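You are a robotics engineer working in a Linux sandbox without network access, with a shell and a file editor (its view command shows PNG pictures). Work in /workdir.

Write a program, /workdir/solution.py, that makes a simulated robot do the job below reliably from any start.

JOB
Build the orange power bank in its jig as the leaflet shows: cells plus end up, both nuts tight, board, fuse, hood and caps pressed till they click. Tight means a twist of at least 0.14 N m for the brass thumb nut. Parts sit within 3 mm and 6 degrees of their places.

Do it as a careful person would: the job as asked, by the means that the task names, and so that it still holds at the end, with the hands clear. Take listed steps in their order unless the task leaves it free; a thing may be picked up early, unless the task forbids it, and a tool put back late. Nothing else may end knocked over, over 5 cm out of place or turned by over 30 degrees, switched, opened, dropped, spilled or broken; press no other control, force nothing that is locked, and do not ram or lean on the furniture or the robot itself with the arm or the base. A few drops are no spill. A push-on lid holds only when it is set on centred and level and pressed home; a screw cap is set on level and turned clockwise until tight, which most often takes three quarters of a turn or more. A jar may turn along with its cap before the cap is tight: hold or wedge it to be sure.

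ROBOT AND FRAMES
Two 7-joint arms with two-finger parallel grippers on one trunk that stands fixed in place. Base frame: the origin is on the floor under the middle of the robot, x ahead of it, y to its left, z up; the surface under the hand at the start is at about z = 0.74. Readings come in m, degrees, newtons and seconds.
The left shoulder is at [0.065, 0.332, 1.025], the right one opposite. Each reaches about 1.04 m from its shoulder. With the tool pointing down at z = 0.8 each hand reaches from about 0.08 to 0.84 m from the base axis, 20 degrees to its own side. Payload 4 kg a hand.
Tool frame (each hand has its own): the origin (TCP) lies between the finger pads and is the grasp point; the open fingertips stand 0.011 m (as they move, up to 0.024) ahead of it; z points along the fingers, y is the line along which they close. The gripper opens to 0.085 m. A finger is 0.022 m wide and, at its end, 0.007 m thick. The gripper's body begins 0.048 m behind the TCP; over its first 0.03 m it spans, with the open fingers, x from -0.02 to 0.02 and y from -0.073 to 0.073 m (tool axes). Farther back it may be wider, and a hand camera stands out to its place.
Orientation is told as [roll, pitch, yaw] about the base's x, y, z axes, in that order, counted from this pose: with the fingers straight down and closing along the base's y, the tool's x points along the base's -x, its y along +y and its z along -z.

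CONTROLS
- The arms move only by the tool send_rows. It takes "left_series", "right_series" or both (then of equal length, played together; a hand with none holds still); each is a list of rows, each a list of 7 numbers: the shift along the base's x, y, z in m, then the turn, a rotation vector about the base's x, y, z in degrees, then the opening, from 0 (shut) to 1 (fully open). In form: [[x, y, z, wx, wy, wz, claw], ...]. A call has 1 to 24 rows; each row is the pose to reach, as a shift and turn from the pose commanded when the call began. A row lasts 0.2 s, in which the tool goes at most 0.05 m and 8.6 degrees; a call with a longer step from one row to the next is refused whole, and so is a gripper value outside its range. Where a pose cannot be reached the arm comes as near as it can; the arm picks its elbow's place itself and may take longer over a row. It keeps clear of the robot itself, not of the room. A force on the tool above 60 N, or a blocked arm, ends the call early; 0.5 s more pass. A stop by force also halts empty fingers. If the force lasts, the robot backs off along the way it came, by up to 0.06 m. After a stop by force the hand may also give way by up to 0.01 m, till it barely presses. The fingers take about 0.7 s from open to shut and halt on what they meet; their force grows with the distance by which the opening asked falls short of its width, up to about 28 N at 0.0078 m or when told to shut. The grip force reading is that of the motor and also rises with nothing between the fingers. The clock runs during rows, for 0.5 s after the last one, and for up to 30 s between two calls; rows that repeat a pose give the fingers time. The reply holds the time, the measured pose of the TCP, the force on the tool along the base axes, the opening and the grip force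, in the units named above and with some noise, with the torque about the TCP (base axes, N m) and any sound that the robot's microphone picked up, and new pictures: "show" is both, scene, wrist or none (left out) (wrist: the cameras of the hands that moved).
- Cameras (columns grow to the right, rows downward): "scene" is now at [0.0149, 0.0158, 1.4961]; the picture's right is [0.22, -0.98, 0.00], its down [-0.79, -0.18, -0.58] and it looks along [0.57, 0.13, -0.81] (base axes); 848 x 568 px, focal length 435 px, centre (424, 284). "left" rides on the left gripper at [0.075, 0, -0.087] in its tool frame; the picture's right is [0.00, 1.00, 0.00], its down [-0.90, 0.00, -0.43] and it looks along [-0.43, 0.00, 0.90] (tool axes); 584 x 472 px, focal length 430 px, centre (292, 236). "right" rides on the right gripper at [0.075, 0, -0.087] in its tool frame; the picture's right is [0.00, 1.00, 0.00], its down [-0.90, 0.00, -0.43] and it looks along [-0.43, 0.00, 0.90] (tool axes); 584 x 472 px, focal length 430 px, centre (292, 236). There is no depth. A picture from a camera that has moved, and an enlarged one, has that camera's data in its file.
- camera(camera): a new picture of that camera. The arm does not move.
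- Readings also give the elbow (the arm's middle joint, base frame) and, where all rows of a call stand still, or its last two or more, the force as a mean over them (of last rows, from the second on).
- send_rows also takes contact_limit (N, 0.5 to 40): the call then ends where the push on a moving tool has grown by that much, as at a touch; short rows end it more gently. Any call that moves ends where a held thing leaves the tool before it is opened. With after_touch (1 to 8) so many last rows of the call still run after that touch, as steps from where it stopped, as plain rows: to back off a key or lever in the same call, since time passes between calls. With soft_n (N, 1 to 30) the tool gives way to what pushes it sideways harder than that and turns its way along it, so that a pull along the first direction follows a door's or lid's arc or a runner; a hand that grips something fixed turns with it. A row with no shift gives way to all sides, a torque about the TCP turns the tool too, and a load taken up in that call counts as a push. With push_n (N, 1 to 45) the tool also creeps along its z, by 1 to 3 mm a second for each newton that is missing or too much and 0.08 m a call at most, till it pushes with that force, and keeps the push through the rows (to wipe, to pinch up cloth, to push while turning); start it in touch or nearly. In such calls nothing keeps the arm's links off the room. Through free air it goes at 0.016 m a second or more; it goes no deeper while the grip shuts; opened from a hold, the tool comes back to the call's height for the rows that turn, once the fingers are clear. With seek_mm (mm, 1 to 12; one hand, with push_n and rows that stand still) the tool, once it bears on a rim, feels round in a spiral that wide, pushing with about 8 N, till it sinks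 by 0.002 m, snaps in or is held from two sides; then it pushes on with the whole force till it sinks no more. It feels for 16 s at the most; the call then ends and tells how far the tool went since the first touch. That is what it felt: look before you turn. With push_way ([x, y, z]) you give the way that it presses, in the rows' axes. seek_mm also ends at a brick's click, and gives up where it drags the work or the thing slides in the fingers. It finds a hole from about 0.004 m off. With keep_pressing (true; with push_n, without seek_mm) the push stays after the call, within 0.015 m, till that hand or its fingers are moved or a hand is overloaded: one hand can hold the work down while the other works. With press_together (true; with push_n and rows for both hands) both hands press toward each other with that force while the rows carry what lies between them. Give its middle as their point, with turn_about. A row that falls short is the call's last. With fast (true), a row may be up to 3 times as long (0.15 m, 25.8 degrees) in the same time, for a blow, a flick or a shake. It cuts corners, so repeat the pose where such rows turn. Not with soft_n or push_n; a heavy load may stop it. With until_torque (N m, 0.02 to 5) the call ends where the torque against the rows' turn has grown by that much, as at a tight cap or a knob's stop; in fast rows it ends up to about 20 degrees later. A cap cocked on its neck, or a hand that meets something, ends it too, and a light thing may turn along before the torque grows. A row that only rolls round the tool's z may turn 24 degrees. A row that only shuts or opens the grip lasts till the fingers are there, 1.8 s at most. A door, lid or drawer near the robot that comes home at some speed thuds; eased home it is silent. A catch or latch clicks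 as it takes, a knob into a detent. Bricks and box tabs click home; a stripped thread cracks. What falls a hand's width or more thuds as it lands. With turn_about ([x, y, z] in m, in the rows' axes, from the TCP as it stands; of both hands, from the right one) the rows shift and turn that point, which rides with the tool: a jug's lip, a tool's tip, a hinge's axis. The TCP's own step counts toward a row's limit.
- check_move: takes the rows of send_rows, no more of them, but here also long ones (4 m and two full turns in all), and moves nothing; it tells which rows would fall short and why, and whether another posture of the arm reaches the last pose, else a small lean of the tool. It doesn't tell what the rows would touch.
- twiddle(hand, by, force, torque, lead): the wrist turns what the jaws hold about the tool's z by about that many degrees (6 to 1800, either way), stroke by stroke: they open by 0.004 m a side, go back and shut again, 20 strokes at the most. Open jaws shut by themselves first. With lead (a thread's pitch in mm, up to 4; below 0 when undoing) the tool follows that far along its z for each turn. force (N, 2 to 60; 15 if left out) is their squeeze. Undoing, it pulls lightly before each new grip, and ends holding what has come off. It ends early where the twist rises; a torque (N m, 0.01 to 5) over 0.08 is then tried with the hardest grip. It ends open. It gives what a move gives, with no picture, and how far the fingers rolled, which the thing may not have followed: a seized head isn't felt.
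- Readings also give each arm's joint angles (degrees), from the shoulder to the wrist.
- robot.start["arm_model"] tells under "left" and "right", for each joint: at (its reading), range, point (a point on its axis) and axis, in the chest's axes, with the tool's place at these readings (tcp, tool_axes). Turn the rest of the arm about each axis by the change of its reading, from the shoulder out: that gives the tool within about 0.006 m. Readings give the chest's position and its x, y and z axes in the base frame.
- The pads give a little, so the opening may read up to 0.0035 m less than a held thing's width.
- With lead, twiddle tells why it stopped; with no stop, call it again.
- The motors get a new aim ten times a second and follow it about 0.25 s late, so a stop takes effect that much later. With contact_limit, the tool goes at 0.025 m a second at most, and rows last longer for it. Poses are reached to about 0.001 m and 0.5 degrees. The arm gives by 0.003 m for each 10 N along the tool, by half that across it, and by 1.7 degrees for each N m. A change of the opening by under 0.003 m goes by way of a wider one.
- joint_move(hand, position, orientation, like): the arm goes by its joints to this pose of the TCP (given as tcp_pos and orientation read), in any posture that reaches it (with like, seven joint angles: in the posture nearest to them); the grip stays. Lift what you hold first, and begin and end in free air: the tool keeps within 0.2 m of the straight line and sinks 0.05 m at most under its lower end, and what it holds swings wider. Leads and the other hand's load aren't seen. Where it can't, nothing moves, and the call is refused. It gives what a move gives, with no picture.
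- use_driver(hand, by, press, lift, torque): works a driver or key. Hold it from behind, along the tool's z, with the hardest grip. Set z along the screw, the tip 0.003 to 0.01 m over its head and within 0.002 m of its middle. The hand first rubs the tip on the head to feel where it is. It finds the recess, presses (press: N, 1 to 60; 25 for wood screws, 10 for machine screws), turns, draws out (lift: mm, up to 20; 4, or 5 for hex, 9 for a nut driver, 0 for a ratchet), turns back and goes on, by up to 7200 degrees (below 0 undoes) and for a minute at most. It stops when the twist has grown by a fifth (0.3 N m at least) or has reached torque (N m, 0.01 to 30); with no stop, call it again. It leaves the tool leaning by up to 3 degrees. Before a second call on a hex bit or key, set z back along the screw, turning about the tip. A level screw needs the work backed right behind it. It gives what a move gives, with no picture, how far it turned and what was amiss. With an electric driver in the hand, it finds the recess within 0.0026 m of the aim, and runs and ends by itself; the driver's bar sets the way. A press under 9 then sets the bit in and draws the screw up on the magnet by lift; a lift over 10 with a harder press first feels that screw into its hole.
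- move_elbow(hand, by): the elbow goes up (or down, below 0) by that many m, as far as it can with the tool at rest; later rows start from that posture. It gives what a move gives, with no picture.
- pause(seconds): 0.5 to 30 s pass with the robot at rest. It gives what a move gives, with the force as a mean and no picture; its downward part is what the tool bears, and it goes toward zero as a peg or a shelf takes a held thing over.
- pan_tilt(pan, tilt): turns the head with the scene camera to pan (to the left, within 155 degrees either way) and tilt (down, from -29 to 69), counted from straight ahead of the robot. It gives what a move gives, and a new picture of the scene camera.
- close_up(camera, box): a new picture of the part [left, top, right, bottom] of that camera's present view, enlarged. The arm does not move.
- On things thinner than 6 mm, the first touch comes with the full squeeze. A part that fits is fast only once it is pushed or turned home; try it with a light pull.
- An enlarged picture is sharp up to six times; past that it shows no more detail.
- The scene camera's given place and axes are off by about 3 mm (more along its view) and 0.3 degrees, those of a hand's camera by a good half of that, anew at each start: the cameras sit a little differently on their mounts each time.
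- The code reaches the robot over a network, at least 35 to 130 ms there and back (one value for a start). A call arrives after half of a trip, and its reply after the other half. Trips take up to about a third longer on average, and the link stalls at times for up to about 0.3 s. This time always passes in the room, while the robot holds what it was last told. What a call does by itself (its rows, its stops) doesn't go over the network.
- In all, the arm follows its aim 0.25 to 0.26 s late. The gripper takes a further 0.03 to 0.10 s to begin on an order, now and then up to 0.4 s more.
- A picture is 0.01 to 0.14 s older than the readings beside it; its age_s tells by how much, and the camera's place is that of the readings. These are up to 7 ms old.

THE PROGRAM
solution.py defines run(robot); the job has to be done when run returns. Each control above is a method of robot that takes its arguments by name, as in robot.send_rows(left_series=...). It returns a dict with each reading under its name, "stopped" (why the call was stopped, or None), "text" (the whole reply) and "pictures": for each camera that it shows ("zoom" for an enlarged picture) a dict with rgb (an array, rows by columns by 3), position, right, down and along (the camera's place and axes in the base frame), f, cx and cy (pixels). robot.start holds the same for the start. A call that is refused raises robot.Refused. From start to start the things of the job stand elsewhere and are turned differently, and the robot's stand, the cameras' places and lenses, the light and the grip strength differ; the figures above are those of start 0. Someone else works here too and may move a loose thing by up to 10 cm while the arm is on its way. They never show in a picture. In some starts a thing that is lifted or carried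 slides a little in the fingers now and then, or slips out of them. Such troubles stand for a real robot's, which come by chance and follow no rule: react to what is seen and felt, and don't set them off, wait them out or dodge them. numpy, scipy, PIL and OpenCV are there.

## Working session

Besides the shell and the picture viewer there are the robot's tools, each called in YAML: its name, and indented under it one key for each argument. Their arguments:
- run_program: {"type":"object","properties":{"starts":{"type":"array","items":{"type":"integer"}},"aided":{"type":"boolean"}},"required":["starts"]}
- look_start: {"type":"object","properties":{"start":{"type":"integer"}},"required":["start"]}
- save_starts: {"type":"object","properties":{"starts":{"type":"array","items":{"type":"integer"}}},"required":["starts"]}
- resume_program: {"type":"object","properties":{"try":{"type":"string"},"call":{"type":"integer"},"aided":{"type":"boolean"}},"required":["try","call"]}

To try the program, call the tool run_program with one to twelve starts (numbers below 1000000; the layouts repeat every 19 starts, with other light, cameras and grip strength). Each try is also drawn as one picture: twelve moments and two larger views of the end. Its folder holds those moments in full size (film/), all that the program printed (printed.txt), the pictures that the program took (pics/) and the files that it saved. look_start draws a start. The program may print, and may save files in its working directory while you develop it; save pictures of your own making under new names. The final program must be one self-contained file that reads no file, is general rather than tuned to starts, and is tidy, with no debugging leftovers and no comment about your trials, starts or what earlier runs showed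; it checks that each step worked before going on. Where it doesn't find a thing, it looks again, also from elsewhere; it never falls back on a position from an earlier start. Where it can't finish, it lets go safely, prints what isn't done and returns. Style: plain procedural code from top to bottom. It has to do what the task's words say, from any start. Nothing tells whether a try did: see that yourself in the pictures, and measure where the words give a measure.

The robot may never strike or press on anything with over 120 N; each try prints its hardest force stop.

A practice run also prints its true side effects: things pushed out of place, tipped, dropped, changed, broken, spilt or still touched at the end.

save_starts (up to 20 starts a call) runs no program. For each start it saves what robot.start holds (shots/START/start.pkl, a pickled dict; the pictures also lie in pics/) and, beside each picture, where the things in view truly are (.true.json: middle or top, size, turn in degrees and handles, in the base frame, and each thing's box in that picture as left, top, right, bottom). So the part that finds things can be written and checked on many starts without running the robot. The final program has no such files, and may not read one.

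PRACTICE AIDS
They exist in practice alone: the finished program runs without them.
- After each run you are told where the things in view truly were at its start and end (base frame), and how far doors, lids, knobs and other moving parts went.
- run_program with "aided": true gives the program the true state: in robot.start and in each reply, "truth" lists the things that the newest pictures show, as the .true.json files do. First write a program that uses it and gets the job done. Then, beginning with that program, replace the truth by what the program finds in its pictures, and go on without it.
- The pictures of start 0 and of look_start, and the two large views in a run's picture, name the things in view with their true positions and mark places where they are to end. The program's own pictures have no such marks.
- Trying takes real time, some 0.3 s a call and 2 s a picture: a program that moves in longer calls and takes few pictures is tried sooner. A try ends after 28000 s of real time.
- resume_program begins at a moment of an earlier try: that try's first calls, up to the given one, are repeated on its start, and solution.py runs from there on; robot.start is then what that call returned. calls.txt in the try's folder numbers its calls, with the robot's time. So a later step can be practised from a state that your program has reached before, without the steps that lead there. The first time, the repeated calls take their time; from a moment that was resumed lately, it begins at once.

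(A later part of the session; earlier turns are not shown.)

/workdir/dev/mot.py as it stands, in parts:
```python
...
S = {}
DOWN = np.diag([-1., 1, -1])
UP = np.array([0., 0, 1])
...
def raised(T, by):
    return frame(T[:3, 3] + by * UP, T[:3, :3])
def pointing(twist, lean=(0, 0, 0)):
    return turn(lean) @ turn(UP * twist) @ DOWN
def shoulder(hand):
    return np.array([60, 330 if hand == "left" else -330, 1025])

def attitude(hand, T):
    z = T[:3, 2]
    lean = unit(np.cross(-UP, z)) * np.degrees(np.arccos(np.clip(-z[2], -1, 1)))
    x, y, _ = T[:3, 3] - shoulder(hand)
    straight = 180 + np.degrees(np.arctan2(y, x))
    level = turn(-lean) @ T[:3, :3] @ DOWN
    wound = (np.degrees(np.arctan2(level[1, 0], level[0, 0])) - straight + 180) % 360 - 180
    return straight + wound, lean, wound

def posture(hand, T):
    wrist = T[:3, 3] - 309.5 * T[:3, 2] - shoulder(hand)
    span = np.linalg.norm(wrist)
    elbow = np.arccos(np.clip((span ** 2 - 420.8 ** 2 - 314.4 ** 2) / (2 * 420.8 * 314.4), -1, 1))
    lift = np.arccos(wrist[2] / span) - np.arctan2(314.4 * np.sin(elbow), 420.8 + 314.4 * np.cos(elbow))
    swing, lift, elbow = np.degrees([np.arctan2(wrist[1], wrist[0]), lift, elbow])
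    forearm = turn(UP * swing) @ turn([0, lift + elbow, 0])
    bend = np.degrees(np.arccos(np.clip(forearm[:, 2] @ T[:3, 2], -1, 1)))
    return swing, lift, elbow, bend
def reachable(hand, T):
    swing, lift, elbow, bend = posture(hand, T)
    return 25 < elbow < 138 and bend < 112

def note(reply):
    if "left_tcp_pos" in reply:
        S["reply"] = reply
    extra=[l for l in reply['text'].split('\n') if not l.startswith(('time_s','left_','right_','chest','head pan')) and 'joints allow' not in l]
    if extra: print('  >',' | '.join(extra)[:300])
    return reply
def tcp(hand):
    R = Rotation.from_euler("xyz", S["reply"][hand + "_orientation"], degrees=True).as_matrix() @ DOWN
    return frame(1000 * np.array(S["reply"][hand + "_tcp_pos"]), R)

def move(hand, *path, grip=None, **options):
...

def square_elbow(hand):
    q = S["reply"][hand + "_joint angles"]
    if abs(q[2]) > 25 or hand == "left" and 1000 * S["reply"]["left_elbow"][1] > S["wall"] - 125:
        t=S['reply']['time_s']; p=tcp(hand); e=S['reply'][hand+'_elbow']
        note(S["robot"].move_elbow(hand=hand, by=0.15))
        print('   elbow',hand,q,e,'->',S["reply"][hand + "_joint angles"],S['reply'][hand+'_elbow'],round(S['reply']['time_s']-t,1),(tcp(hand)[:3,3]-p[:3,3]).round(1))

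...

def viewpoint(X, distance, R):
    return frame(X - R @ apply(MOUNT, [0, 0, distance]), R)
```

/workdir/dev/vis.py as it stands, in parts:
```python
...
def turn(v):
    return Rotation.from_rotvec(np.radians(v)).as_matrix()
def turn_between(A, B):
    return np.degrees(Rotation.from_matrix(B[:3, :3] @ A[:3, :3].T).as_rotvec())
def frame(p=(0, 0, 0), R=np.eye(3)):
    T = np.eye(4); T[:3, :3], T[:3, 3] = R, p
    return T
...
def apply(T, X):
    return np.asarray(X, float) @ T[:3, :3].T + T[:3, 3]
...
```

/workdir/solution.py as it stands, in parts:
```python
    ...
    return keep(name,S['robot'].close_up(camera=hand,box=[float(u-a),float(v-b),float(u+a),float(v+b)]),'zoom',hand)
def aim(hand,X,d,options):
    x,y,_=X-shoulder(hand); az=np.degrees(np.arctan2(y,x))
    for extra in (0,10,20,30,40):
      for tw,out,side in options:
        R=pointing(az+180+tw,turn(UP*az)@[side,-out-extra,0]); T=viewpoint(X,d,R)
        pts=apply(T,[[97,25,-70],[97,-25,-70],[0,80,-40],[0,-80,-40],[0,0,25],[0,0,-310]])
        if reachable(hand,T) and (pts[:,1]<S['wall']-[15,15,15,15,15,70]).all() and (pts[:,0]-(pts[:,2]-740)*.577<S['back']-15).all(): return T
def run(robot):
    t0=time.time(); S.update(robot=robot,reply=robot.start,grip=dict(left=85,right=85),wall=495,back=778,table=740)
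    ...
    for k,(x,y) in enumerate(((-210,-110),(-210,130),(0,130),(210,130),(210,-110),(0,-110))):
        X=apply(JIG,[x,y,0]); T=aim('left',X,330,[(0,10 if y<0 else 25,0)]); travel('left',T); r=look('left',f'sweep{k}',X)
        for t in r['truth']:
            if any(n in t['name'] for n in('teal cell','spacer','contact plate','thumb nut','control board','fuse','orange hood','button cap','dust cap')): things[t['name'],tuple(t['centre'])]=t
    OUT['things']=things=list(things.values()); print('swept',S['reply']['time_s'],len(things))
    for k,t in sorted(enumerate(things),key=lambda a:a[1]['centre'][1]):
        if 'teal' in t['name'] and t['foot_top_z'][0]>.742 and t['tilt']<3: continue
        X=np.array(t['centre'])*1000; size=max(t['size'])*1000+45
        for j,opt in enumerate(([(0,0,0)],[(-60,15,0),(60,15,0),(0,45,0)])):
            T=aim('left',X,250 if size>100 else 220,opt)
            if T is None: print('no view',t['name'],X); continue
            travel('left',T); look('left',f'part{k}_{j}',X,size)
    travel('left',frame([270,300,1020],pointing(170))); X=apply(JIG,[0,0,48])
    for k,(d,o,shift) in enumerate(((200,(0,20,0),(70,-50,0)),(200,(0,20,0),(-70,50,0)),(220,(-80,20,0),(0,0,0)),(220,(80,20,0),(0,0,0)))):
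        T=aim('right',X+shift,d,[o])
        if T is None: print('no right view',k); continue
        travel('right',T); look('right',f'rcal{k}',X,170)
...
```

```bash
cd /workdir/dev; python - <<'E'
s=open('mot.py').read()
a=s.index('def attitude'); b=s.index('def note')
s=s[:a]+'''def posture(hand, T):
    wrist = T[:3, 3] - 309.5 * T[:3, 2] - shoulder(hand)
    span = np.linalg.norm(wrist)
    elbow = np.arccos(np.clip((span ** 2 - 420.8 ** 2 - 314.4 ** 2) / (2 * 420.8 * 314.4), -1, 1))
    lift = np.arccos(wrist[2] / span) - np.arctan2(314.4 * np.sin(elbow), 420.8 + 314.4 * np.cos(elbow))
    swing, lift, elbow = np.degrees([np.arctan2(wrist[1], wrist[0]), lift, elbow])
    M = (turn(UP * swing) @ turn([0, lift + elbow, 0])).T @ T[:3, :3] * (-1, -1, 1)
    roll, bend = np.degrees([np.arctan2(M[1, 2], M[0, 2]), np.arccos(np.clip(M[2, 2], -1, 1))])
    twist = np.degrees(np.arctan2(M[1, 0] - M[0, 1], M[0, 0] + M[1, 1]))
    if abs(roll) > 125:
        roll, bend = roll - 180 * np.sign(roll), -bend
    side = 1 if hand == "left" else -1
    return np.array([-side * swing, lift, 0, elbow, side * roll, bend, side * ((twist - roll + 180) % 360 - 180)])
def reachable(hand, T):
    q = np.abs(posture(hand, T))
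    return 25 < q[3] < 138 and q[5] < 112 and q[6] < 168

'''+s[b:]
a=s.index('def square_elbow'); b=s.index('def viewpoint')
s=s[:a]+'''def swing(hand, T):
    angles = Rotation.from_matrix(T[:3, :3] @ DOWN).as_euler("xyz", degrees=True)
    t=S['reply']['time_s']; q=np.array(S['reply'][hand+'_joint angles'])
    r=note(S["robot"].joint_move(hand=hand, position=(T[:3, 3] / 1000).tolist(), orientation=angles.tolist(), like=posture(hand, T).tolist()))
    print('   swing',hand,round(r['time_s']-t,1),np.abs(q-r[hand+'_joint angles']).max().round(),'dq',(r[hand+'_joint angles']-posture(hand,T)).round())
    return r

def travel(hand, T, grip=None):
    A = tcp(hand)
    start, end = (raised(P, max(0, S["table"] + 180 - P[2, 3])) for P in (A, T))
    change = np.abs(posture(hand, end) - S["reply"][hand + "_joint angles"])
    if change[2] < 12 and change[6] < 90 and np.linalg.norm(turn_between(A, T)) < 32:
        return move(hand, start, end, T, grip=grip)
    near, far = (frame(np.minimum(P[:3, 3], [S["back"] - 30, S["wall"] - 130, 2000]), P[:3, :3]) for P in (start, end))
    if np.abs(near - A).max() > 3:
        move(hand, start, near, grip=grip)
    reply = swing(hand, far)
    return move(hand, end, T, grip=grip) if np.abs(far - T).max() > 1 or grip is not None else reply

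'''+s[b:]
open('mot.py','w').write(s)
s=open('../solution.py').read()
a=s.index('def aim'); b=s.index('def run')
s=s[:a]+'''def aim(hand,X,d,options):
    x,y,_=X-shoulder(hand); az=np.degrees(np.arctan2(y,x))
    for extra,dt,ds in sorted([(e,t,s) for e in(0,10,20,30,40) for t in(0,-45,-90) for s in(0,15)],key=lambda a:a[0]-a[1]/2+a[2]):
      for tw,out,side in options:
        R=pointing(az+180+tw+dt,turn(UP*az)@[side+ds,-out-extra,0]); T=viewpoint(X,d,R)
        pts=apply(T,[[97,25,-70],[97,-25,-70],[0,80,-40],[0,-80,-40],[0,0,25],[0,0,-310]])
        if reachable(hand,T) and (pts[:,1]<S['wall']-np.array([15,15,15,15,15,70])).all() and (pts[:,0]-(pts[:,2]-740)*.577<S['back']-15).all(): return T
'''+s[b:]
s=s.replace("[(-60,15,0),(60,15,0),(0,45,0)]","[(0,32,0)]")
open('../solution.py','w').write(s)
from mot import *
np.set_printoptions(precision=1,suppress=True)
print(posture('left',frame([420,50,980],pointing(180))),posture('right',frame([479,-90,895],pointing(250.1))))
print(posture('right',frame([420.3,27.9,915.6],pointing(90,[90,0,0]))))
E
```

```text
[ 37.9  23.3   0.   89.6   0.   67.2 -37.9] [29.8 32.   0.  92.3 -0.  55.7 40.3]
[  7.7  60.8   0.  119.9 -97.7  90.1   0.7]
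```

run_program:
  starts: [19,20,21,22]
  aided: true

```text
start 19: the program ran to its end; ended at 168 s after 96 calls; force stops 0; side effects: none; picture: runs/023_start19/film.png
truly, at the start (base frame, m): teal cell middle [0.686, 0.39, 0.775], turned -130.0 degrees; teal cell middle [0.686, 0.35, 0.775], turned -93.0 degrees; teal cell middle [0.686, 0.31, 0.775], turned -56.0 degrees; teal cell middle [0.686, 0.27, 0.775], turned -19.0 degrees; teal cell middle [0.63, 0.439, 0.772], turned 158.0 degrees; teal cell middle [0.644, 0.35, 0.775], turned 55.0 degrees; teal cell middle [0.644, 0.31, 0.775], turned 92.0 degrees; teal cell middle [0.644, 0.27, 0.775], turned 129.0 degrees; white cell spacer middle [0.451, -0.019, 0.746], turned -84.0 degrees; red contact plate middle [0.399, 0.218, 0.748], turned -175.0 degrees; brass thumb nut middle [0.738, 0.125, 0.745], turned 82.0 degrees; brass thumb nut middle [0.642, -0.118, 0.745], turned -170.0 degrees; blue control board middle [0.564, 0.338, 0.757], turned -79.0 degrees; yellow fuse middle [0.477, -0.097, 0.743], turned -20.0 degrees; orange hood middle [0.682, -0.002, 0.771], turned -86.0 degrees; black dust cap middle [0.539, 0.001, 0.746], turned -174.0 degrees
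truly, at the end (base frame, m): teal cell middle [0.686, 0.39, 0.775], turned -130.0 degrees; teal cell middle [0.686, 0.35, 0.775], turned -93.0 degrees; teal cell middle [0.686, 0.31, 0.775], turned -56.0 degrees; teal cell middle [0.686, 0.27, 0.775], turned -19.0 degrees; teal cell middle [0.63, 0.439, 0.772], turned 158.0 degrees; teal cell middle [0.644, 0.35, 0.775], turned 55.0 degrees; teal cell middle [0.644, 0.31, 0.775], turned 92.0 degrees; teal cell middle [0.644, 0.27, 0.775], turned 129.0 degrees; white cell spacer middle [0.451, -0.019, 0.746], turned -84.0 degrees; red contact plate middle [0.399, 0.218, 0.748], turned -175.0 degrees; brass thumb nut middle [0.738, 0.125, 0.745], turned 82.0 degrees; brass thumb nut middle [0.642, -0.118, 0.745], turned -170.0 degrees; blue control board middle [0.564, 0.338, 0.757], turned -79.0 degrees; yellow fuse middle [0.477, -0.097, 0.743], turned -20.0 degrees; orange hood middle [0.682, -0.002, 0.771], turned -86.0 degrees; blue button cap middle [0.654, 0.14, 0.746], turned -62.0 degrees
parked 16.6 [5.8, -11.3, -1.3, 121.3, -0.5, 70.0, 3.1] [-20.4, -4.9, 0.6, 116.2, -0.1, 68.7, 0.9]
offset 0.0 0.0
cal 0 True
cal 1 True
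cal 2 True
   swing left 7.4 131.0 dq [-1.  0. -2.  0.  1. -1. -1.]
cal 3 True
   swing left 12.0 223.0 dq [ 1. -0.  2. -0. -2.  0.  2.]
   swing left 6.8 117.0 dq [-2.  0. -2. -0.  1. -0. -1.]
   swing left 2.0 25.0 dq [-1.  0. -1. -0.  0.  0.  0.]
swept 66.3 16
   swing left 3.3 50.0 dq [-0. -0. -1.  0.  0. -1. -0.]
   swing left 4.0 64.0 dq [-1.  0. -1. -0.  2.  0. -2.]
   swing left 3.6 56.0 dq [-1.  0. -1. -0.  0.  0.  0.]
   swing left 3.7 58.0 dq [ 0. -0.  1.  0. -1. -0.  1.]
   swing left 4.1 66.0 dq [-1. -0. -1.  0. -0. -0.  1.]
no view red contact plate [399. 218. 748.]
   swing left 3.8 60.0 dq [ 1. -0.  1. -0. -4.  0.  4.]
   swing left 4.5 74.0 dq [ 0. -0.  0.  0. -0. -0.  0.]
   swing left 3.4 59.0 dq [ 2. -0.  2.  0. -1. -1.  1.]
   swing left 4.3 70.0 dq [-1. -0. -1.  0.  0. -0.  0.]
   swing right 3.7 58.0 dq [-0.  0. -0. -0.  0.  0. -0.]
   swing right 4.5 74.0 dq [ 0.  0.  1. -0. -1.  0.  1.]
   swing right 8.5 152.0 dq [-1.  0. -2. -1.  2.  1. -2.]
done 168.1 /workdir/runs/023_start19 169.79658341407776

start 20: the program ran to its end; ended at 166 s after 94 calls; force stops 0; side effects: none; picture: runs/023_start20/film.png
truly, at the start (base frame, m): teal cell middle [0.736, 0.44, 0.775], turned -130.0 degrees; teal cell middle [0.736, 0.4, 0.775], turned -93.0 degrees; teal cell middle [0.736, 0.36, 0.775], turned -56.0 degrees; teal cell middle [0.736, 0.32, 0.775], turned -19.0 degrees; teal cell middle [0.474, 0.344, 0.772], turned -76.0 degrees; teal cell middle [0.694, 0.4, 0.775], turned 55.0 degrees; teal cell middle [0.694, 0.36, 0.775], turned 92.0 degrees; teal cell middle [0.694, 0.32, 0.775], turned 129.0 degrees; white cell spacer middle [0.509, 0.02, 0.746], turned -91.0 degrees; red contact plate middle [0.47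, 0.175, 0.748], turned -35.0 degrees; brass thumb nut middle [0.705, 0.088, 0.745], turned -146.0 degrees; brass thumb nut middle [0.738, 0.251, 0.745], turned -131.0 degrees; blue control board middle [0.622, 0.371, 0.757], turned -95.0 degrees; yellow fuse middle [0.569, -0.028, 0.743], turned -104.0 degrees; orange hood middle [0.691, -0.026, 0.771], turned -102.0 degrees; blue button cap middle [0.663, 0.1, 0.746], turned -171.0 degrees
truly, at the end (base frame, m): teal cell middle [0.736, 0.44, 0.775], turned -130.0 degrees; teal cell middle [0.736, 0.4, 0.775], turned -93.0 degrees; teal cell middle [0.736, 0.36, 0.775], turned -56.0 degrees; teal cell middle [0.736, 0.32, 0.775], turned -19.0 degrees; teal cell middle [0.474, 0.344, 0.772], turned -76.0 degrees; teal cell middle [0.694, 0.4, 0.775], turned 55.0 degrees; teal cell middle [0.694, 0.36, 0.775], turned 92.0 degrees; teal cell middle [0.694, 0.32, 0.775], turned 129.0 degrees; white cell spacer middle [0.509, 0.02, 0.746], turned -91.0 degrees; red contact plate middle [0.47, 0.175, 0.748], turned -35.0 degrees; brass thumb nut middle [0.705, 0.088, 0.745], turned -146.0 degrees; brass thumb nut middle [0.738, 0.251, 0.745], turned -131.0 degrees; blue control board middle [0.622, 0.371, 0.757], turned -95.0 degrees; yellow fuse middle [0.569, -0.028, 0.743], turned -104.0 degrees; orange hood middle [0.691, -0.026, 0.771], turned -102.0 degrees; blue button cap middle [0.663, 0.1, 0.746], turned -171.0 degrees
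parked 20.1 [7.5, -11.3, 0.0, 121.3, -0.2, 70.1, 2.3] [-21.0, -5.1, 0.1, 116.5, -0.3, 68.5, 1.4]
offset 50.0 50.0
cal 0 True
cal 1 True
cal 2 True
   swing left 7.0 124.0 dq [-2.  0. -3.  0.  2. -1. -1.]
cal 3 True
   swing left 11.7 218.0 dq [ 1.  0.  2. -0. -1.  0.  1.]
   swing left 6.3 110.0 dq [-1.  0. -1. -0.  0.  0. -0.]
   swing left 2.0 20.0 dq [-1. -0. -0.  0.  0.  0.  0.]
swept 68.2 16
   swing left 4.1 66.0 dq [-1.  0. -1. -0.  2.  0. -1.]
   swing left 3.1 46.0 dq [-0. -0. -0.  0.  0. -0. -0.]
   swing left 3.9 63.0 dq [-1.  0. -1. -0.  2.  0. -1.]
   swing left 4.0 65.0 dq [ 0. -0.  0.  0. -0. -0.  0.]
   swing left 4.3 70.0 dq [-1.  0. -1. -0.  1.  0. -1.]
   swing left 2.9 42.0 dq [-1. -0. -1.  0.  1. -0. -0.]
no view red contact plate [470. 175. 748.]
   swing left 4.8 82.0 dq [ 1.  0.  1. -0. -2.  0.  2.]
   swing left 2.7 37.0 dq [ 1. -0.  1. -0. -1.  0.  1.]
no view teal cell [474. 344. 772.]
   swing left 3.8 61.0 dq [-1. -0. -0.  0. -0. -0.  1.]
   swing right 3.8 68.0 dq [-0. -0. -1.  0.  1. -0. -1.]
   swing right 4.6 74.0 dq [ 1.  0.  2. -0. -2.  0.  1.]
   swing right 8.5 153.0 dq [-1.  0. -2. -0.  2.  0. -1.]
done 166.0 /workdir/runs/023_start20 169.00523924827576

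start 21: the program ran to its end; ended at 162 s after 87 calls; force stops 0; side effects: none; picture: runs/023_start21/film.png
truly, at the start (base frame, m): teal cell middle [0.736, 0.44, 0.775], turned -130.0 degrees; teal cell middle [0.736, 0.4, 0.775], turned -93.0 degrees; teal cell middle [0.736, 0.36, 0.775], turned -56.0 degrees; teal cell middle [0.736, 0.32, 0.775], turned -19.0 degrees; teal cell middle [0.694, 0.44, 0.775], turned 18.0 degrees; teal cell middle [0.694, 0.4, 0.775], turned 55.0 degrees; teal cell middle [0.694, 0.36, 0.775], turned 92.0 degrees; teal cell middle [0.694, 0.32, 0.775], turned 129.0 degrees; white cell spacer middle [0.516, -0.027, 0.746], turned -86.0 degrees; red contact plate middle [0.46, 0.144, 0.748], turned 66.0 degrees; brass thumb nut middle [0.728, 0.211, 0.745], turned -127.0 degrees; brass thumb nut middle [0.653, 0.266, 0.745], turned -68.0 degrees; blue control board middle [0.493, 0.317, 0.748], turned -97.0 degrees; yellow fuse middle [0.507, -0.137, 0.743], turned 49.0 degrees; orange hood middle [0.725, 0.05, 0.771], turned 94.0 degrees; blue button cap middle [0.689, 0.161, 0.746], turned 140.0 degrees
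truly, at the end (base frame, m): teal cell middle [0.736, 0.44, 0.775], turned -130.0 degrees; teal cell middle [0.736, 0.4, 0.775], turned -93.0 degrees; teal cell middle [0.736, 0.36, 0.775], turned -56.0 degrees; teal cell middle [0.736, 0.32, 0.775], turned -19.0 degrees; teal cell middle [0.694, 0.44, 0.775], turned 18.0 degrees; teal cell middle [0.694, 0.4, 0.775], turned 55.0 degrees; teal cell middle [0.694, 0.36, 0.775], turned 92.0 degrees; teal cell middle [0.694, 0.32, 0.775], turned 129.0 degrees; white cell spacer middle [0.516, -0.027, 0.746], turned -86.0 degrees; red contact plate middle [0.46, 0.144, 0.748], turned 66.0 degrees; brass thumb nut middle [0.728, 0.211, 0.745], turned -127.0 degrees; brass thumb nut middle [0.653, 0.266, 0.745], turned -68.0 degrees; blue control board middle [0.493, 0.317, 0.748], turned -97.0 degrees; yellow fuse middle [0.507, -0.137, 0.743], turned 49.0 degrees; orange hood middle [0.725, 0.05, 0.771], turned 94.0 degrees; blue button cap middle [0.689, 0.161, 0.746], turned 140.0 degrees
parked 20.4 [9.7, -11.4, 1.5, 121.4, 0.3, 70.0, 1.6] [-20.1, -4.9, 0.9, 116.3, -0.1, 68.8, 1.1]
offset 50.0 50.0
cal 0 True
cal 1 True
cal 2 True
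   swing left 7.1 124.0 dq [-1.  0. -2. -0.  1. -0. -1.]
cal 3 True
   swing left 11.8 217.0 dq [ 0.  0.  1. -0. -1. -0.  1.]
   swing left 6.4 110.0 dq [-1. -0. -1.  0.  0. -0. -0.]
   swing left 1.9 20.0 dq [-1. -0. -1. -0.  0.  0.  0.]
swept 69.6 16
   swing left 3.7 58.0 dq [-1. -0. -2.  0.  1. -0. -0.]
   swing left 2.6 36.0 dq [-0. -0. -0.  0. -0. -0.  0.]
no view red contact plate [460. 144. 748.]
   swing left 4.9 84.0 dq [-0. -1.  1.  1. -1. -1.  1.]
   swing left 4.8 80.0 dq [-0.  0.  0. -0.  0.  1. -0.]
   swing left 3.6 57.0 dq [ 0.  0.  1. -0. -1.  0.  1.]
   swing left 4.0 63.0 dq [-1.  0. -1. -0. -0.  0.  1.]
   swing left 3.1 46.0 dq [ 1. -0.  2.  0. -1.  0.  1.]
no view blue control board [493. 317. 748.]
   swing right 3.8 67.0 dq [-0. -0. -1.  0.  1. -0. -0.]
   swing right 4.7 76.0 dq [ 0. -0.  0.  0. -0. -0.  1.]
   swing right 9.3 154.0 dq [-1.  0. -2. -0.  2.  0. -1.]
done 161.8 /workdir/runs/023_start21 163.1139223575592

start 22: the program ran to its end; ended at 165 s after 94 calls; force stops 0; side effects: none; picture: runs/023_start22/film.png
truly, at the start (base frame, m): teal cell middle [0.686, 0.39, 0.775], turned -130.0 degrees; teal cell middle [0.686, 0.35, 0.775], turned -93.0 degrees; teal cell middle [0.686, 0.31, 0.775], turned -56.0 degrees; teal cell middle [0.686, 0.27, 0.775], turned -19.0 degrees; teal cell middle [0.644, 0.39, 0.775], turned 18.0 degrees; teal cell middle [0.644, 0.35, 0.775], turned 55.0 degrees; teal cell middle [0.644, 0.31, 0.775], turned 92.0 degrees; teal cell middle [0.644, 0.27, 0.775], turned 129.0 degrees; white cell spacer middle [0.427, -0.062, 0.746], turned -92.0 degrees; red contact plate middle [0.358, 0.198, 0.748], turned 41.0 degrees; brass thumb nut middle [0.654, 0.166, 0.745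], turned 124.0 degrees; brass thumb nut middle [0.502, -0.06, 0.745], turned 178.0 degrees; blue control board middle [0.578, 0.344, 0.757], turned -95.0 degrees; yellow fuse middle [0.667, -0.103, 0.743], turned 174.0 degrees; orange hood middle [0.671, -0.027, 0.771], turned 165.0 degrees; blue button cap middle [0.623, 0.071, 0.746], turned 136.0 degrees
truly, at the end (base frame, m): teal cell middle [0.686, 0.39, 0.775], turned -130.0 degrees; teal cell middle [0.686, 0.35, 0.775], turned -93.0 degrees; teal cell middle [0.686, 0.31, 0.775], turned -56.0 degrees; teal cell middle [0.686, 0.27, 0.775], turned -19.0 degrees; teal cell middle [0.644, 0.39, 0.775], turned 18.0 degrees; teal cell middle [0.644, 0.35, 0.775], turned 55.0 degrees; teal cell middle [0.644, 0.31, 0.775], turned 92.0 degrees; teal cell middle [0.644, 0.27, 0.775], turned 129.0 degrees; white cell spacer middle [0.427, -0.062, 0.746], turned -92.0 degrees; red contact plate middle [0.358, 0.198, 0.748], turned 41.0 degrees; brass thumb nut middle [0.654, 0.166, 0.745], turned 124.0 degrees; brass thumb nut middle [0.502, -0.06, 0.745], turned 178.0 degrees; blue control board middle [0.578, 0.344, 0.757], turned -95.0 degrees; yellow fuse middle [0.667, -0.103, 0.743], turned 174.0 degrees; orange hood middle [0.671, -0.027, 0.771], turned 165.0 degrees; blue button cap middle [0.623, 0.071, 0.746], turned 136.0 degrees
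parked 16.9 [8.3, -11.4, 0.6, 121.4, 0.0, 70.0, 2.3] [-22.4, -4.7, -1.6, 116.1, 0.0, 68.9, 1.0]
offset 0.0 0.0
cal 0 True
cal 1 True
cal 2 True
   swing left 7.4 130.0 dq [-1.  0. -1. -0.  1. -0. -1.]
cal 3 True
   swing left 12.0 224.0 dq [ 1. -0.  2.  0. -1. -0.  2.]
   swing left 6.7 118.0 dq [-0. -0.  0. -0. -0. -0.  0.]
   swing left 1.9 24.0 dq [-1. -0. -1. -0.  0.  0. -0.]
swept 65.3 16
   swing left 2.9 42.0 dq [-1. -0. -1.  0.  1. -0. -0.]
   swing left 4.2 67.0 dq [-0. -0. -0.  0.  0. -0.  0.]
   swing left 3.9 64.0 dq [-1. -0. -1. -0.  2.  0. -2.]
   swing left 3.7 58.0 dq [-0.  0.  0. -0. -0.  0.  0.]
   swing left 4.0 66.0 dq [-0. -0. -0. -0.  1.  0. -1.]
   swing left 4.0 66.0 dq [ 1.  0.  2. -0. -1.  0.  1.]
   swing left 4.0 65.0 dq [-1. -0. -1. -0.  1.  0. -1.]
   swing left 2.6 37.0 dq [-1. -0. -1. -0.  0. -0. -0.]
no view red contact plate [358. 198. 748.]
   swing left 3.8 61.0 dq [-0. -0.  0. -0. -1.  0.  1.]
   swing left 3.9 64.0 dq [-1. -0. -0.  0.  0. -0.  0.]
   swing right 3.7 60.0 dq [-0. -0. -1.  0.  1. -0. -0.]
   swing right 4.5 74.0 dq [ 0. -0.  1.  0. -0. -0.  0.]
   swing right 8.4 152.0 dq [-2.  0. -3. -0.  2.  0. -1.]
done 165.2 /workdir/runs/023_start22 167.87528610229492
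```

```bash
cd /workdir; ls -d runs/023*; cat runs/023_start19/printed.txt | head -30 | cut -c1-220; grep -h "^done" runs/023*/printed.txt; ls -l --time-style=full-iso runs/023*/survey.pkl
```

```text
runs/023_start19
runs/023_start20
runs/023_start21
runs/023_start22
parked 16.6 [5.8, -11.3, -1.3, 121.3, -0.5, 70.0, 3.1] [-20.4, -4.9, 0.6, 116.2, -0.1, 68.7, 0.9]
offset 0.0 0.0
cal 0 True
cal 1 True
cal 2 True
   swing left 7.4 131.0 dq [-1.  0. -2.  0.  1. -1. -1.]
cal 3 True
   swing left 12.0 223.0 dq [ 1. -0.  2. -0. -2.  0.  2.]
   swing left 6.8 117.0 dq [-2.  0. -2. -0.  1. -0. -1.]
   swing left 2.0 25.0 dq [-1.  0. -1. -0.  0.  0.  0.]
swept 66.3 16
   swing left 3.3 50.0 dq [-0. -0. -1.  0.  0. -1. -0.]
   swing left 4.0 64.0 dq [-1.  0. -1. -0.  2.  0. -2.]
   swing left 3.6 56.0 dq [-1.  0. -1. -0.  0.  0.  0.]
   swing left 3.7 58.0 dq [ 0. -0.  1.  0. -1. -0.  1.]
   swing left 4.1 66.0 dq [-1. -0. -1.  0. -0. -0.  1.]
no view red contact plate [399. 218. 748.]
   swing left 3.8 60.0 dq [ 1. -0.  1. -0. -4.  0.  4.]
   swing left 4.5 74.0 dq [ 0. -0.  0.  0. -0. -0.  0.]
   swing left 3.4 59.0 dq [ 2. -0.  2.  0. -1. -1.  1.]
   swing left 4.3 70.0 dq [-1. -0. -1.  0.  0. -0.  0.]
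   swing right 3.7 58.0 dq [-0.  0. -0. -0.  0.  0. -0.]
   swing right 4.5 74.0 dq [ 0.  0.  1. -0. -1.  0.  1.]
   swing right 8.5 152.0 dq [-1.  0. -2. -1.  2.  1. -2.]
done 168.1 /workdir/runs/023_start19 169.79658341407776
done 168.1 /workdir/runs/023_start19 169.79658341407776
done 166.0 /workdir/runs/023_start20 169.00523924827576
done 161.8 /workdir/runs/023_start21 163.1139223575592
done 165.2 /workdir/runs/023_start22 167.87528610229492
-rw-r--r-- 1 agent agent 10932691 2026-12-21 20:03:41.955387504 +0000 runs/023_start19/survey.pkl
-rw-r--r-- 1 agent agent 10492188 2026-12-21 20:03:43.447387555 +0000 runs/023_start20/survey.pkl
-rw-r--r-- 1 agent agent  9606701 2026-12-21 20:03:34.935387262 +0000 runs/023_start21/survey.pkl
-rw-r--r-- 1 agent agent 10166023 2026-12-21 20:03:38.051387369 +0000 runs/023_start22/survey.pkl
```

```bash
cd /workdir; ls; ls dev dev/data runs | head -150; cat dev/mot.py
```

```text
dev
pics
runs
shots
solution.py
start0
dev:
__pycache__
b2.py
base.py
cal0.npy
data
g.py
k1.py
kin.py
m1.py
m2.py
m3.py
m4.py
m5.py
meas.py
mot.py
sheet.py
sv
tri.py
vis.py

dev/data:
bar0.pkl
bar1.pkl
black0.pkl
black1.pkl
black_at.pkl
black_h.pkl
black_held.pkl
black_s0.pkl
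black_s1.pkl
black_s2.pkl
blue0.pkl
blue1.pkl
blue_at.pkl
blue_h.pkl
blue_held.pkl
blue_s0.pkl
blue_s1.pkl
blue_s2.pkl
board0.pkl
board1.pkl
board_at.pkl
board_h.pkl
board_held.pkl
board_in.pkl
board_pr.pkl
board_s0.pkl
board_s1.pkl
board_s2.pkl
cal0.pkl
cal1.pkl
cal2.pkl
cal3.pkl
cal4.pkl
cal5.pkl
cell_held0.pkl
cell_held7.pkl
cells0.pkl
cells7.pkl
cells8.pkl
done.pkl
fuse0.pkl
fuse1.pkl
fuse_at.pkl
fuse_in.pkl
fuse_l0.pkl
fuse_l1.pkl
fuse_pr.pkl
fuse_r.pkl
fuse_r0.pkl
fuse_r1.pkl
grip0.pkl
grip1.pkl
grip2.pkl
grip3.pkl
grip4.pkl
grip5.pkl
hood0.pkl
hood1.pkl
hood_at.pkl
hood_h.pkl
hood_held.pkl
hood_in.pkl
hood_s0.pkl
hood_s1.pkl
hood_s2.pkl
jam0.pkl
jam1.pkl
jam2.pkl
jig0.pkl
jig1.pkl
jig2.pkl
jig3.pkl
jig4.pkl
jig5.pkl
jig6.pkl
nut0.pkl
nut1.pkl
nut_h.pkl
nut_held.pkl
nut_on.pkl
nut_s0.pkl
nut_s1.pkl
nut_s2.pkl
nut_tw0.pkl
nut_tw1.pkl
nut_tw11.pkl
nut_tw15.pkl
nut_tw19.pkl
nut_tw2.pkl
nut_tw23.pkl
nut_tw25.pkl
nut_tw3.pkl
nut_tw7.pkl
own1.pkl
own2.pkl
own3.pkl
own4.pkl
plate0.pkl
plate1.pkl
plate_at.pkl
plate_h.pkl
plate_held.pkl
plate_in.pkl
plate_s0.pkl
plate_s1.pkl
plate_s2.pkl
rack0.pkl
rack1.pkl
spacer0.pkl
spacer1.pkl
spacer_at.pkl
spacer_h.pkl
spacer_held.pkl
spacer_in.pkl
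spacer_s0.pkl
spacer_s1.pkl
spacer_s2.pkl
tip1.pkl
tip2.pkl
tip3.pkl
tip4.pkl

runs:
002_start1
003_start0
004_start0
004_start1
004_start2
from vis import *
S = {}
DOWN = np.diag([-1., 1, -1])
UP = np.array([0., 0, 1])
MOUNT = frame([75, 0, -87], np.array([[0, 1, 0], [-0.9026, 0, -0.4305], [-0.4305, 0, 0.9026]]).T)

def raised(T, by):
    return frame(T[:3, 3] + by * UP, T[:3, :3])
def pointing(twist, lean=(0, 0, 0)):
    return turn(lean) @ turn(UP * twist) @ DOWN
def shoulder(hand):
    return np.array([60, 330 if hand == "left" else -330, 1025])

def posture(hand, T):
    wrist = T[:3, 3] - 309.5 * T[:3, 2] - shoulder(hand)
    span = np.linalg.norm(wrist)
    elbow = np.arccos(np.clip((span ** 2 - 420.8 ** 2 - 314.4 ** 2) / (2 * 420.8 * 314.4), -1, 1))
    lift = np.arccos(wrist[2] / span) - np.arctan2(314.4 * np.sin(elbow), 420.8 + 314.4 * np.cos(elbow))
    swing, lift, elbow = np.degrees([np.arctan2(wrist[1], wrist[0]), lift, elbow])
    M = (turn(UP * swing) @ turn([0, lift + elbow, 0])).T @ T[:3, :3] * (-1, -1, 1)
    roll, bend = np.degrees([np.arctan2(M[1, 2], M[0, 2]), np.arccos(np.clip(M[2, 2], -1, 1))])
    twist = np.degrees(np.arctan2(M[1, 0] - M[0, 1], M[0, 0] + M[1, 1]))
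    if abs(roll) > 125:
        roll, bend = roll - 180 * np.sign(roll), -bend
    side = 1 if hand == "left" else -1
    return np.array([-side * swing, lift, 0, elbow, side * roll, bend, side * ((twist - roll + 180) % 360 - 180)])
def reachable(hand, T):
    q = np.abs(posture(hand, T))
    return 25 < q[3] < 138 and q[5] < 112 and q[6] < 168

def note(reply):
    if "left_tcp_pos" in reply:
        S["reply"] = reply
    extra=[l for l in reply['text'].split('\n') if not l.startswith(('time_s','left_','right_','chest','head pan')) and 'joints allow' not in l]
    if extra: print('  >',' | '.join(extra)[:300])
    return reply
def tcp(hand):
    R = Rotation.from_euler("xyz", S["reply"][hand + "_orientation"], degrees=True).as_matrix() @ DOWN
    return frame(1000 * np.array(S["reply"][hand + "_tcp_pos"]), R)

def move(hand, *path, grip=None, **options):
    if grip is not None:
        S["grip"][hand] = grip
    poses = [tcp(hand)]
    for T in path or poses[:]:
        A = poses[-1]
        shift, spin = T[:3, 3] - A[:3, 3], turn_between(A, T)
        n = int(max(np.linalg.norm(shift) / 44, np.linalg.norm(spin) / 8.2)) + 1
        poses += [frame(A[:3, 3] + s * shift, turn(s * spin) @ A[:3, :3]) for s in np.arange(1, n + 1) / n]
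    for first in range(0, len(poses) - 1, 16):
        A = poses[first]
        rows = [[*(T[:3, 3] - A[:3, 3]) / 1000, *turn_between(A, T), S["grip"][hand] / 85] for T in poses[first + 1:first + 17]]
        reply = note(S["robot"].send_rows(**{hand + "_series": np.array(rows).tolist()}, **options))
        if reply["stopped"]:
            break
    return reply

def swing(hand, T):
    angles = Rotation.from_matrix(T[:3, :3] @ DOWN).as_euler("xyz", degrees=True)
    t=S['reply']['time_s']; q=np.array(S['reply'][hand+'_joint angles'])
    r=note(S["robot"].joint_move(hand=hand, position=(T[:3, 3] / 1000).tolist(), orientation=angles.tolist(), like=posture(hand, T).tolist()))
    print('   swing',hand,round(r['time_s']-t,1),np.abs(q-r[hand+'_joint angles']).max().round(),'dq',(r[hand+'_joint angles']-posture(hand,T)).round())
    return r

def travel(hand, T, grip=None):
    A = tcp(hand)
    start, end = (raised(P, max(0, S["table"] + 180 - P[2, 3])) for P in (A, T))
    change = np.abs(posture(hand, end) - S["reply"][hand + "_joint angles"])
    if change[2] < 12 and change[6] < 90 and np.linalg.norm(turn_between(A, T)) < 32:
        return move(hand, start, end, T, grip=grip)
    near, far = (frame(np.minimum(P[:3, 3], [S["back"] - 30, S["wall"] - 130, 2000]), P[:3, :3]) for P in (start, end))
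    if np.abs(near - A).max() > 3:
        move(hand, start, near, grip=grip)
    reply = swing(hand, far)
    return move(hand, end, T, grip=grip) if np.abs(far - T).max() > 1 or grip is not None else reply

def viewpoint(X, distance, R):
    return frame(X - R @ apply(MOUNT, [0, 0, distance]), R)
```

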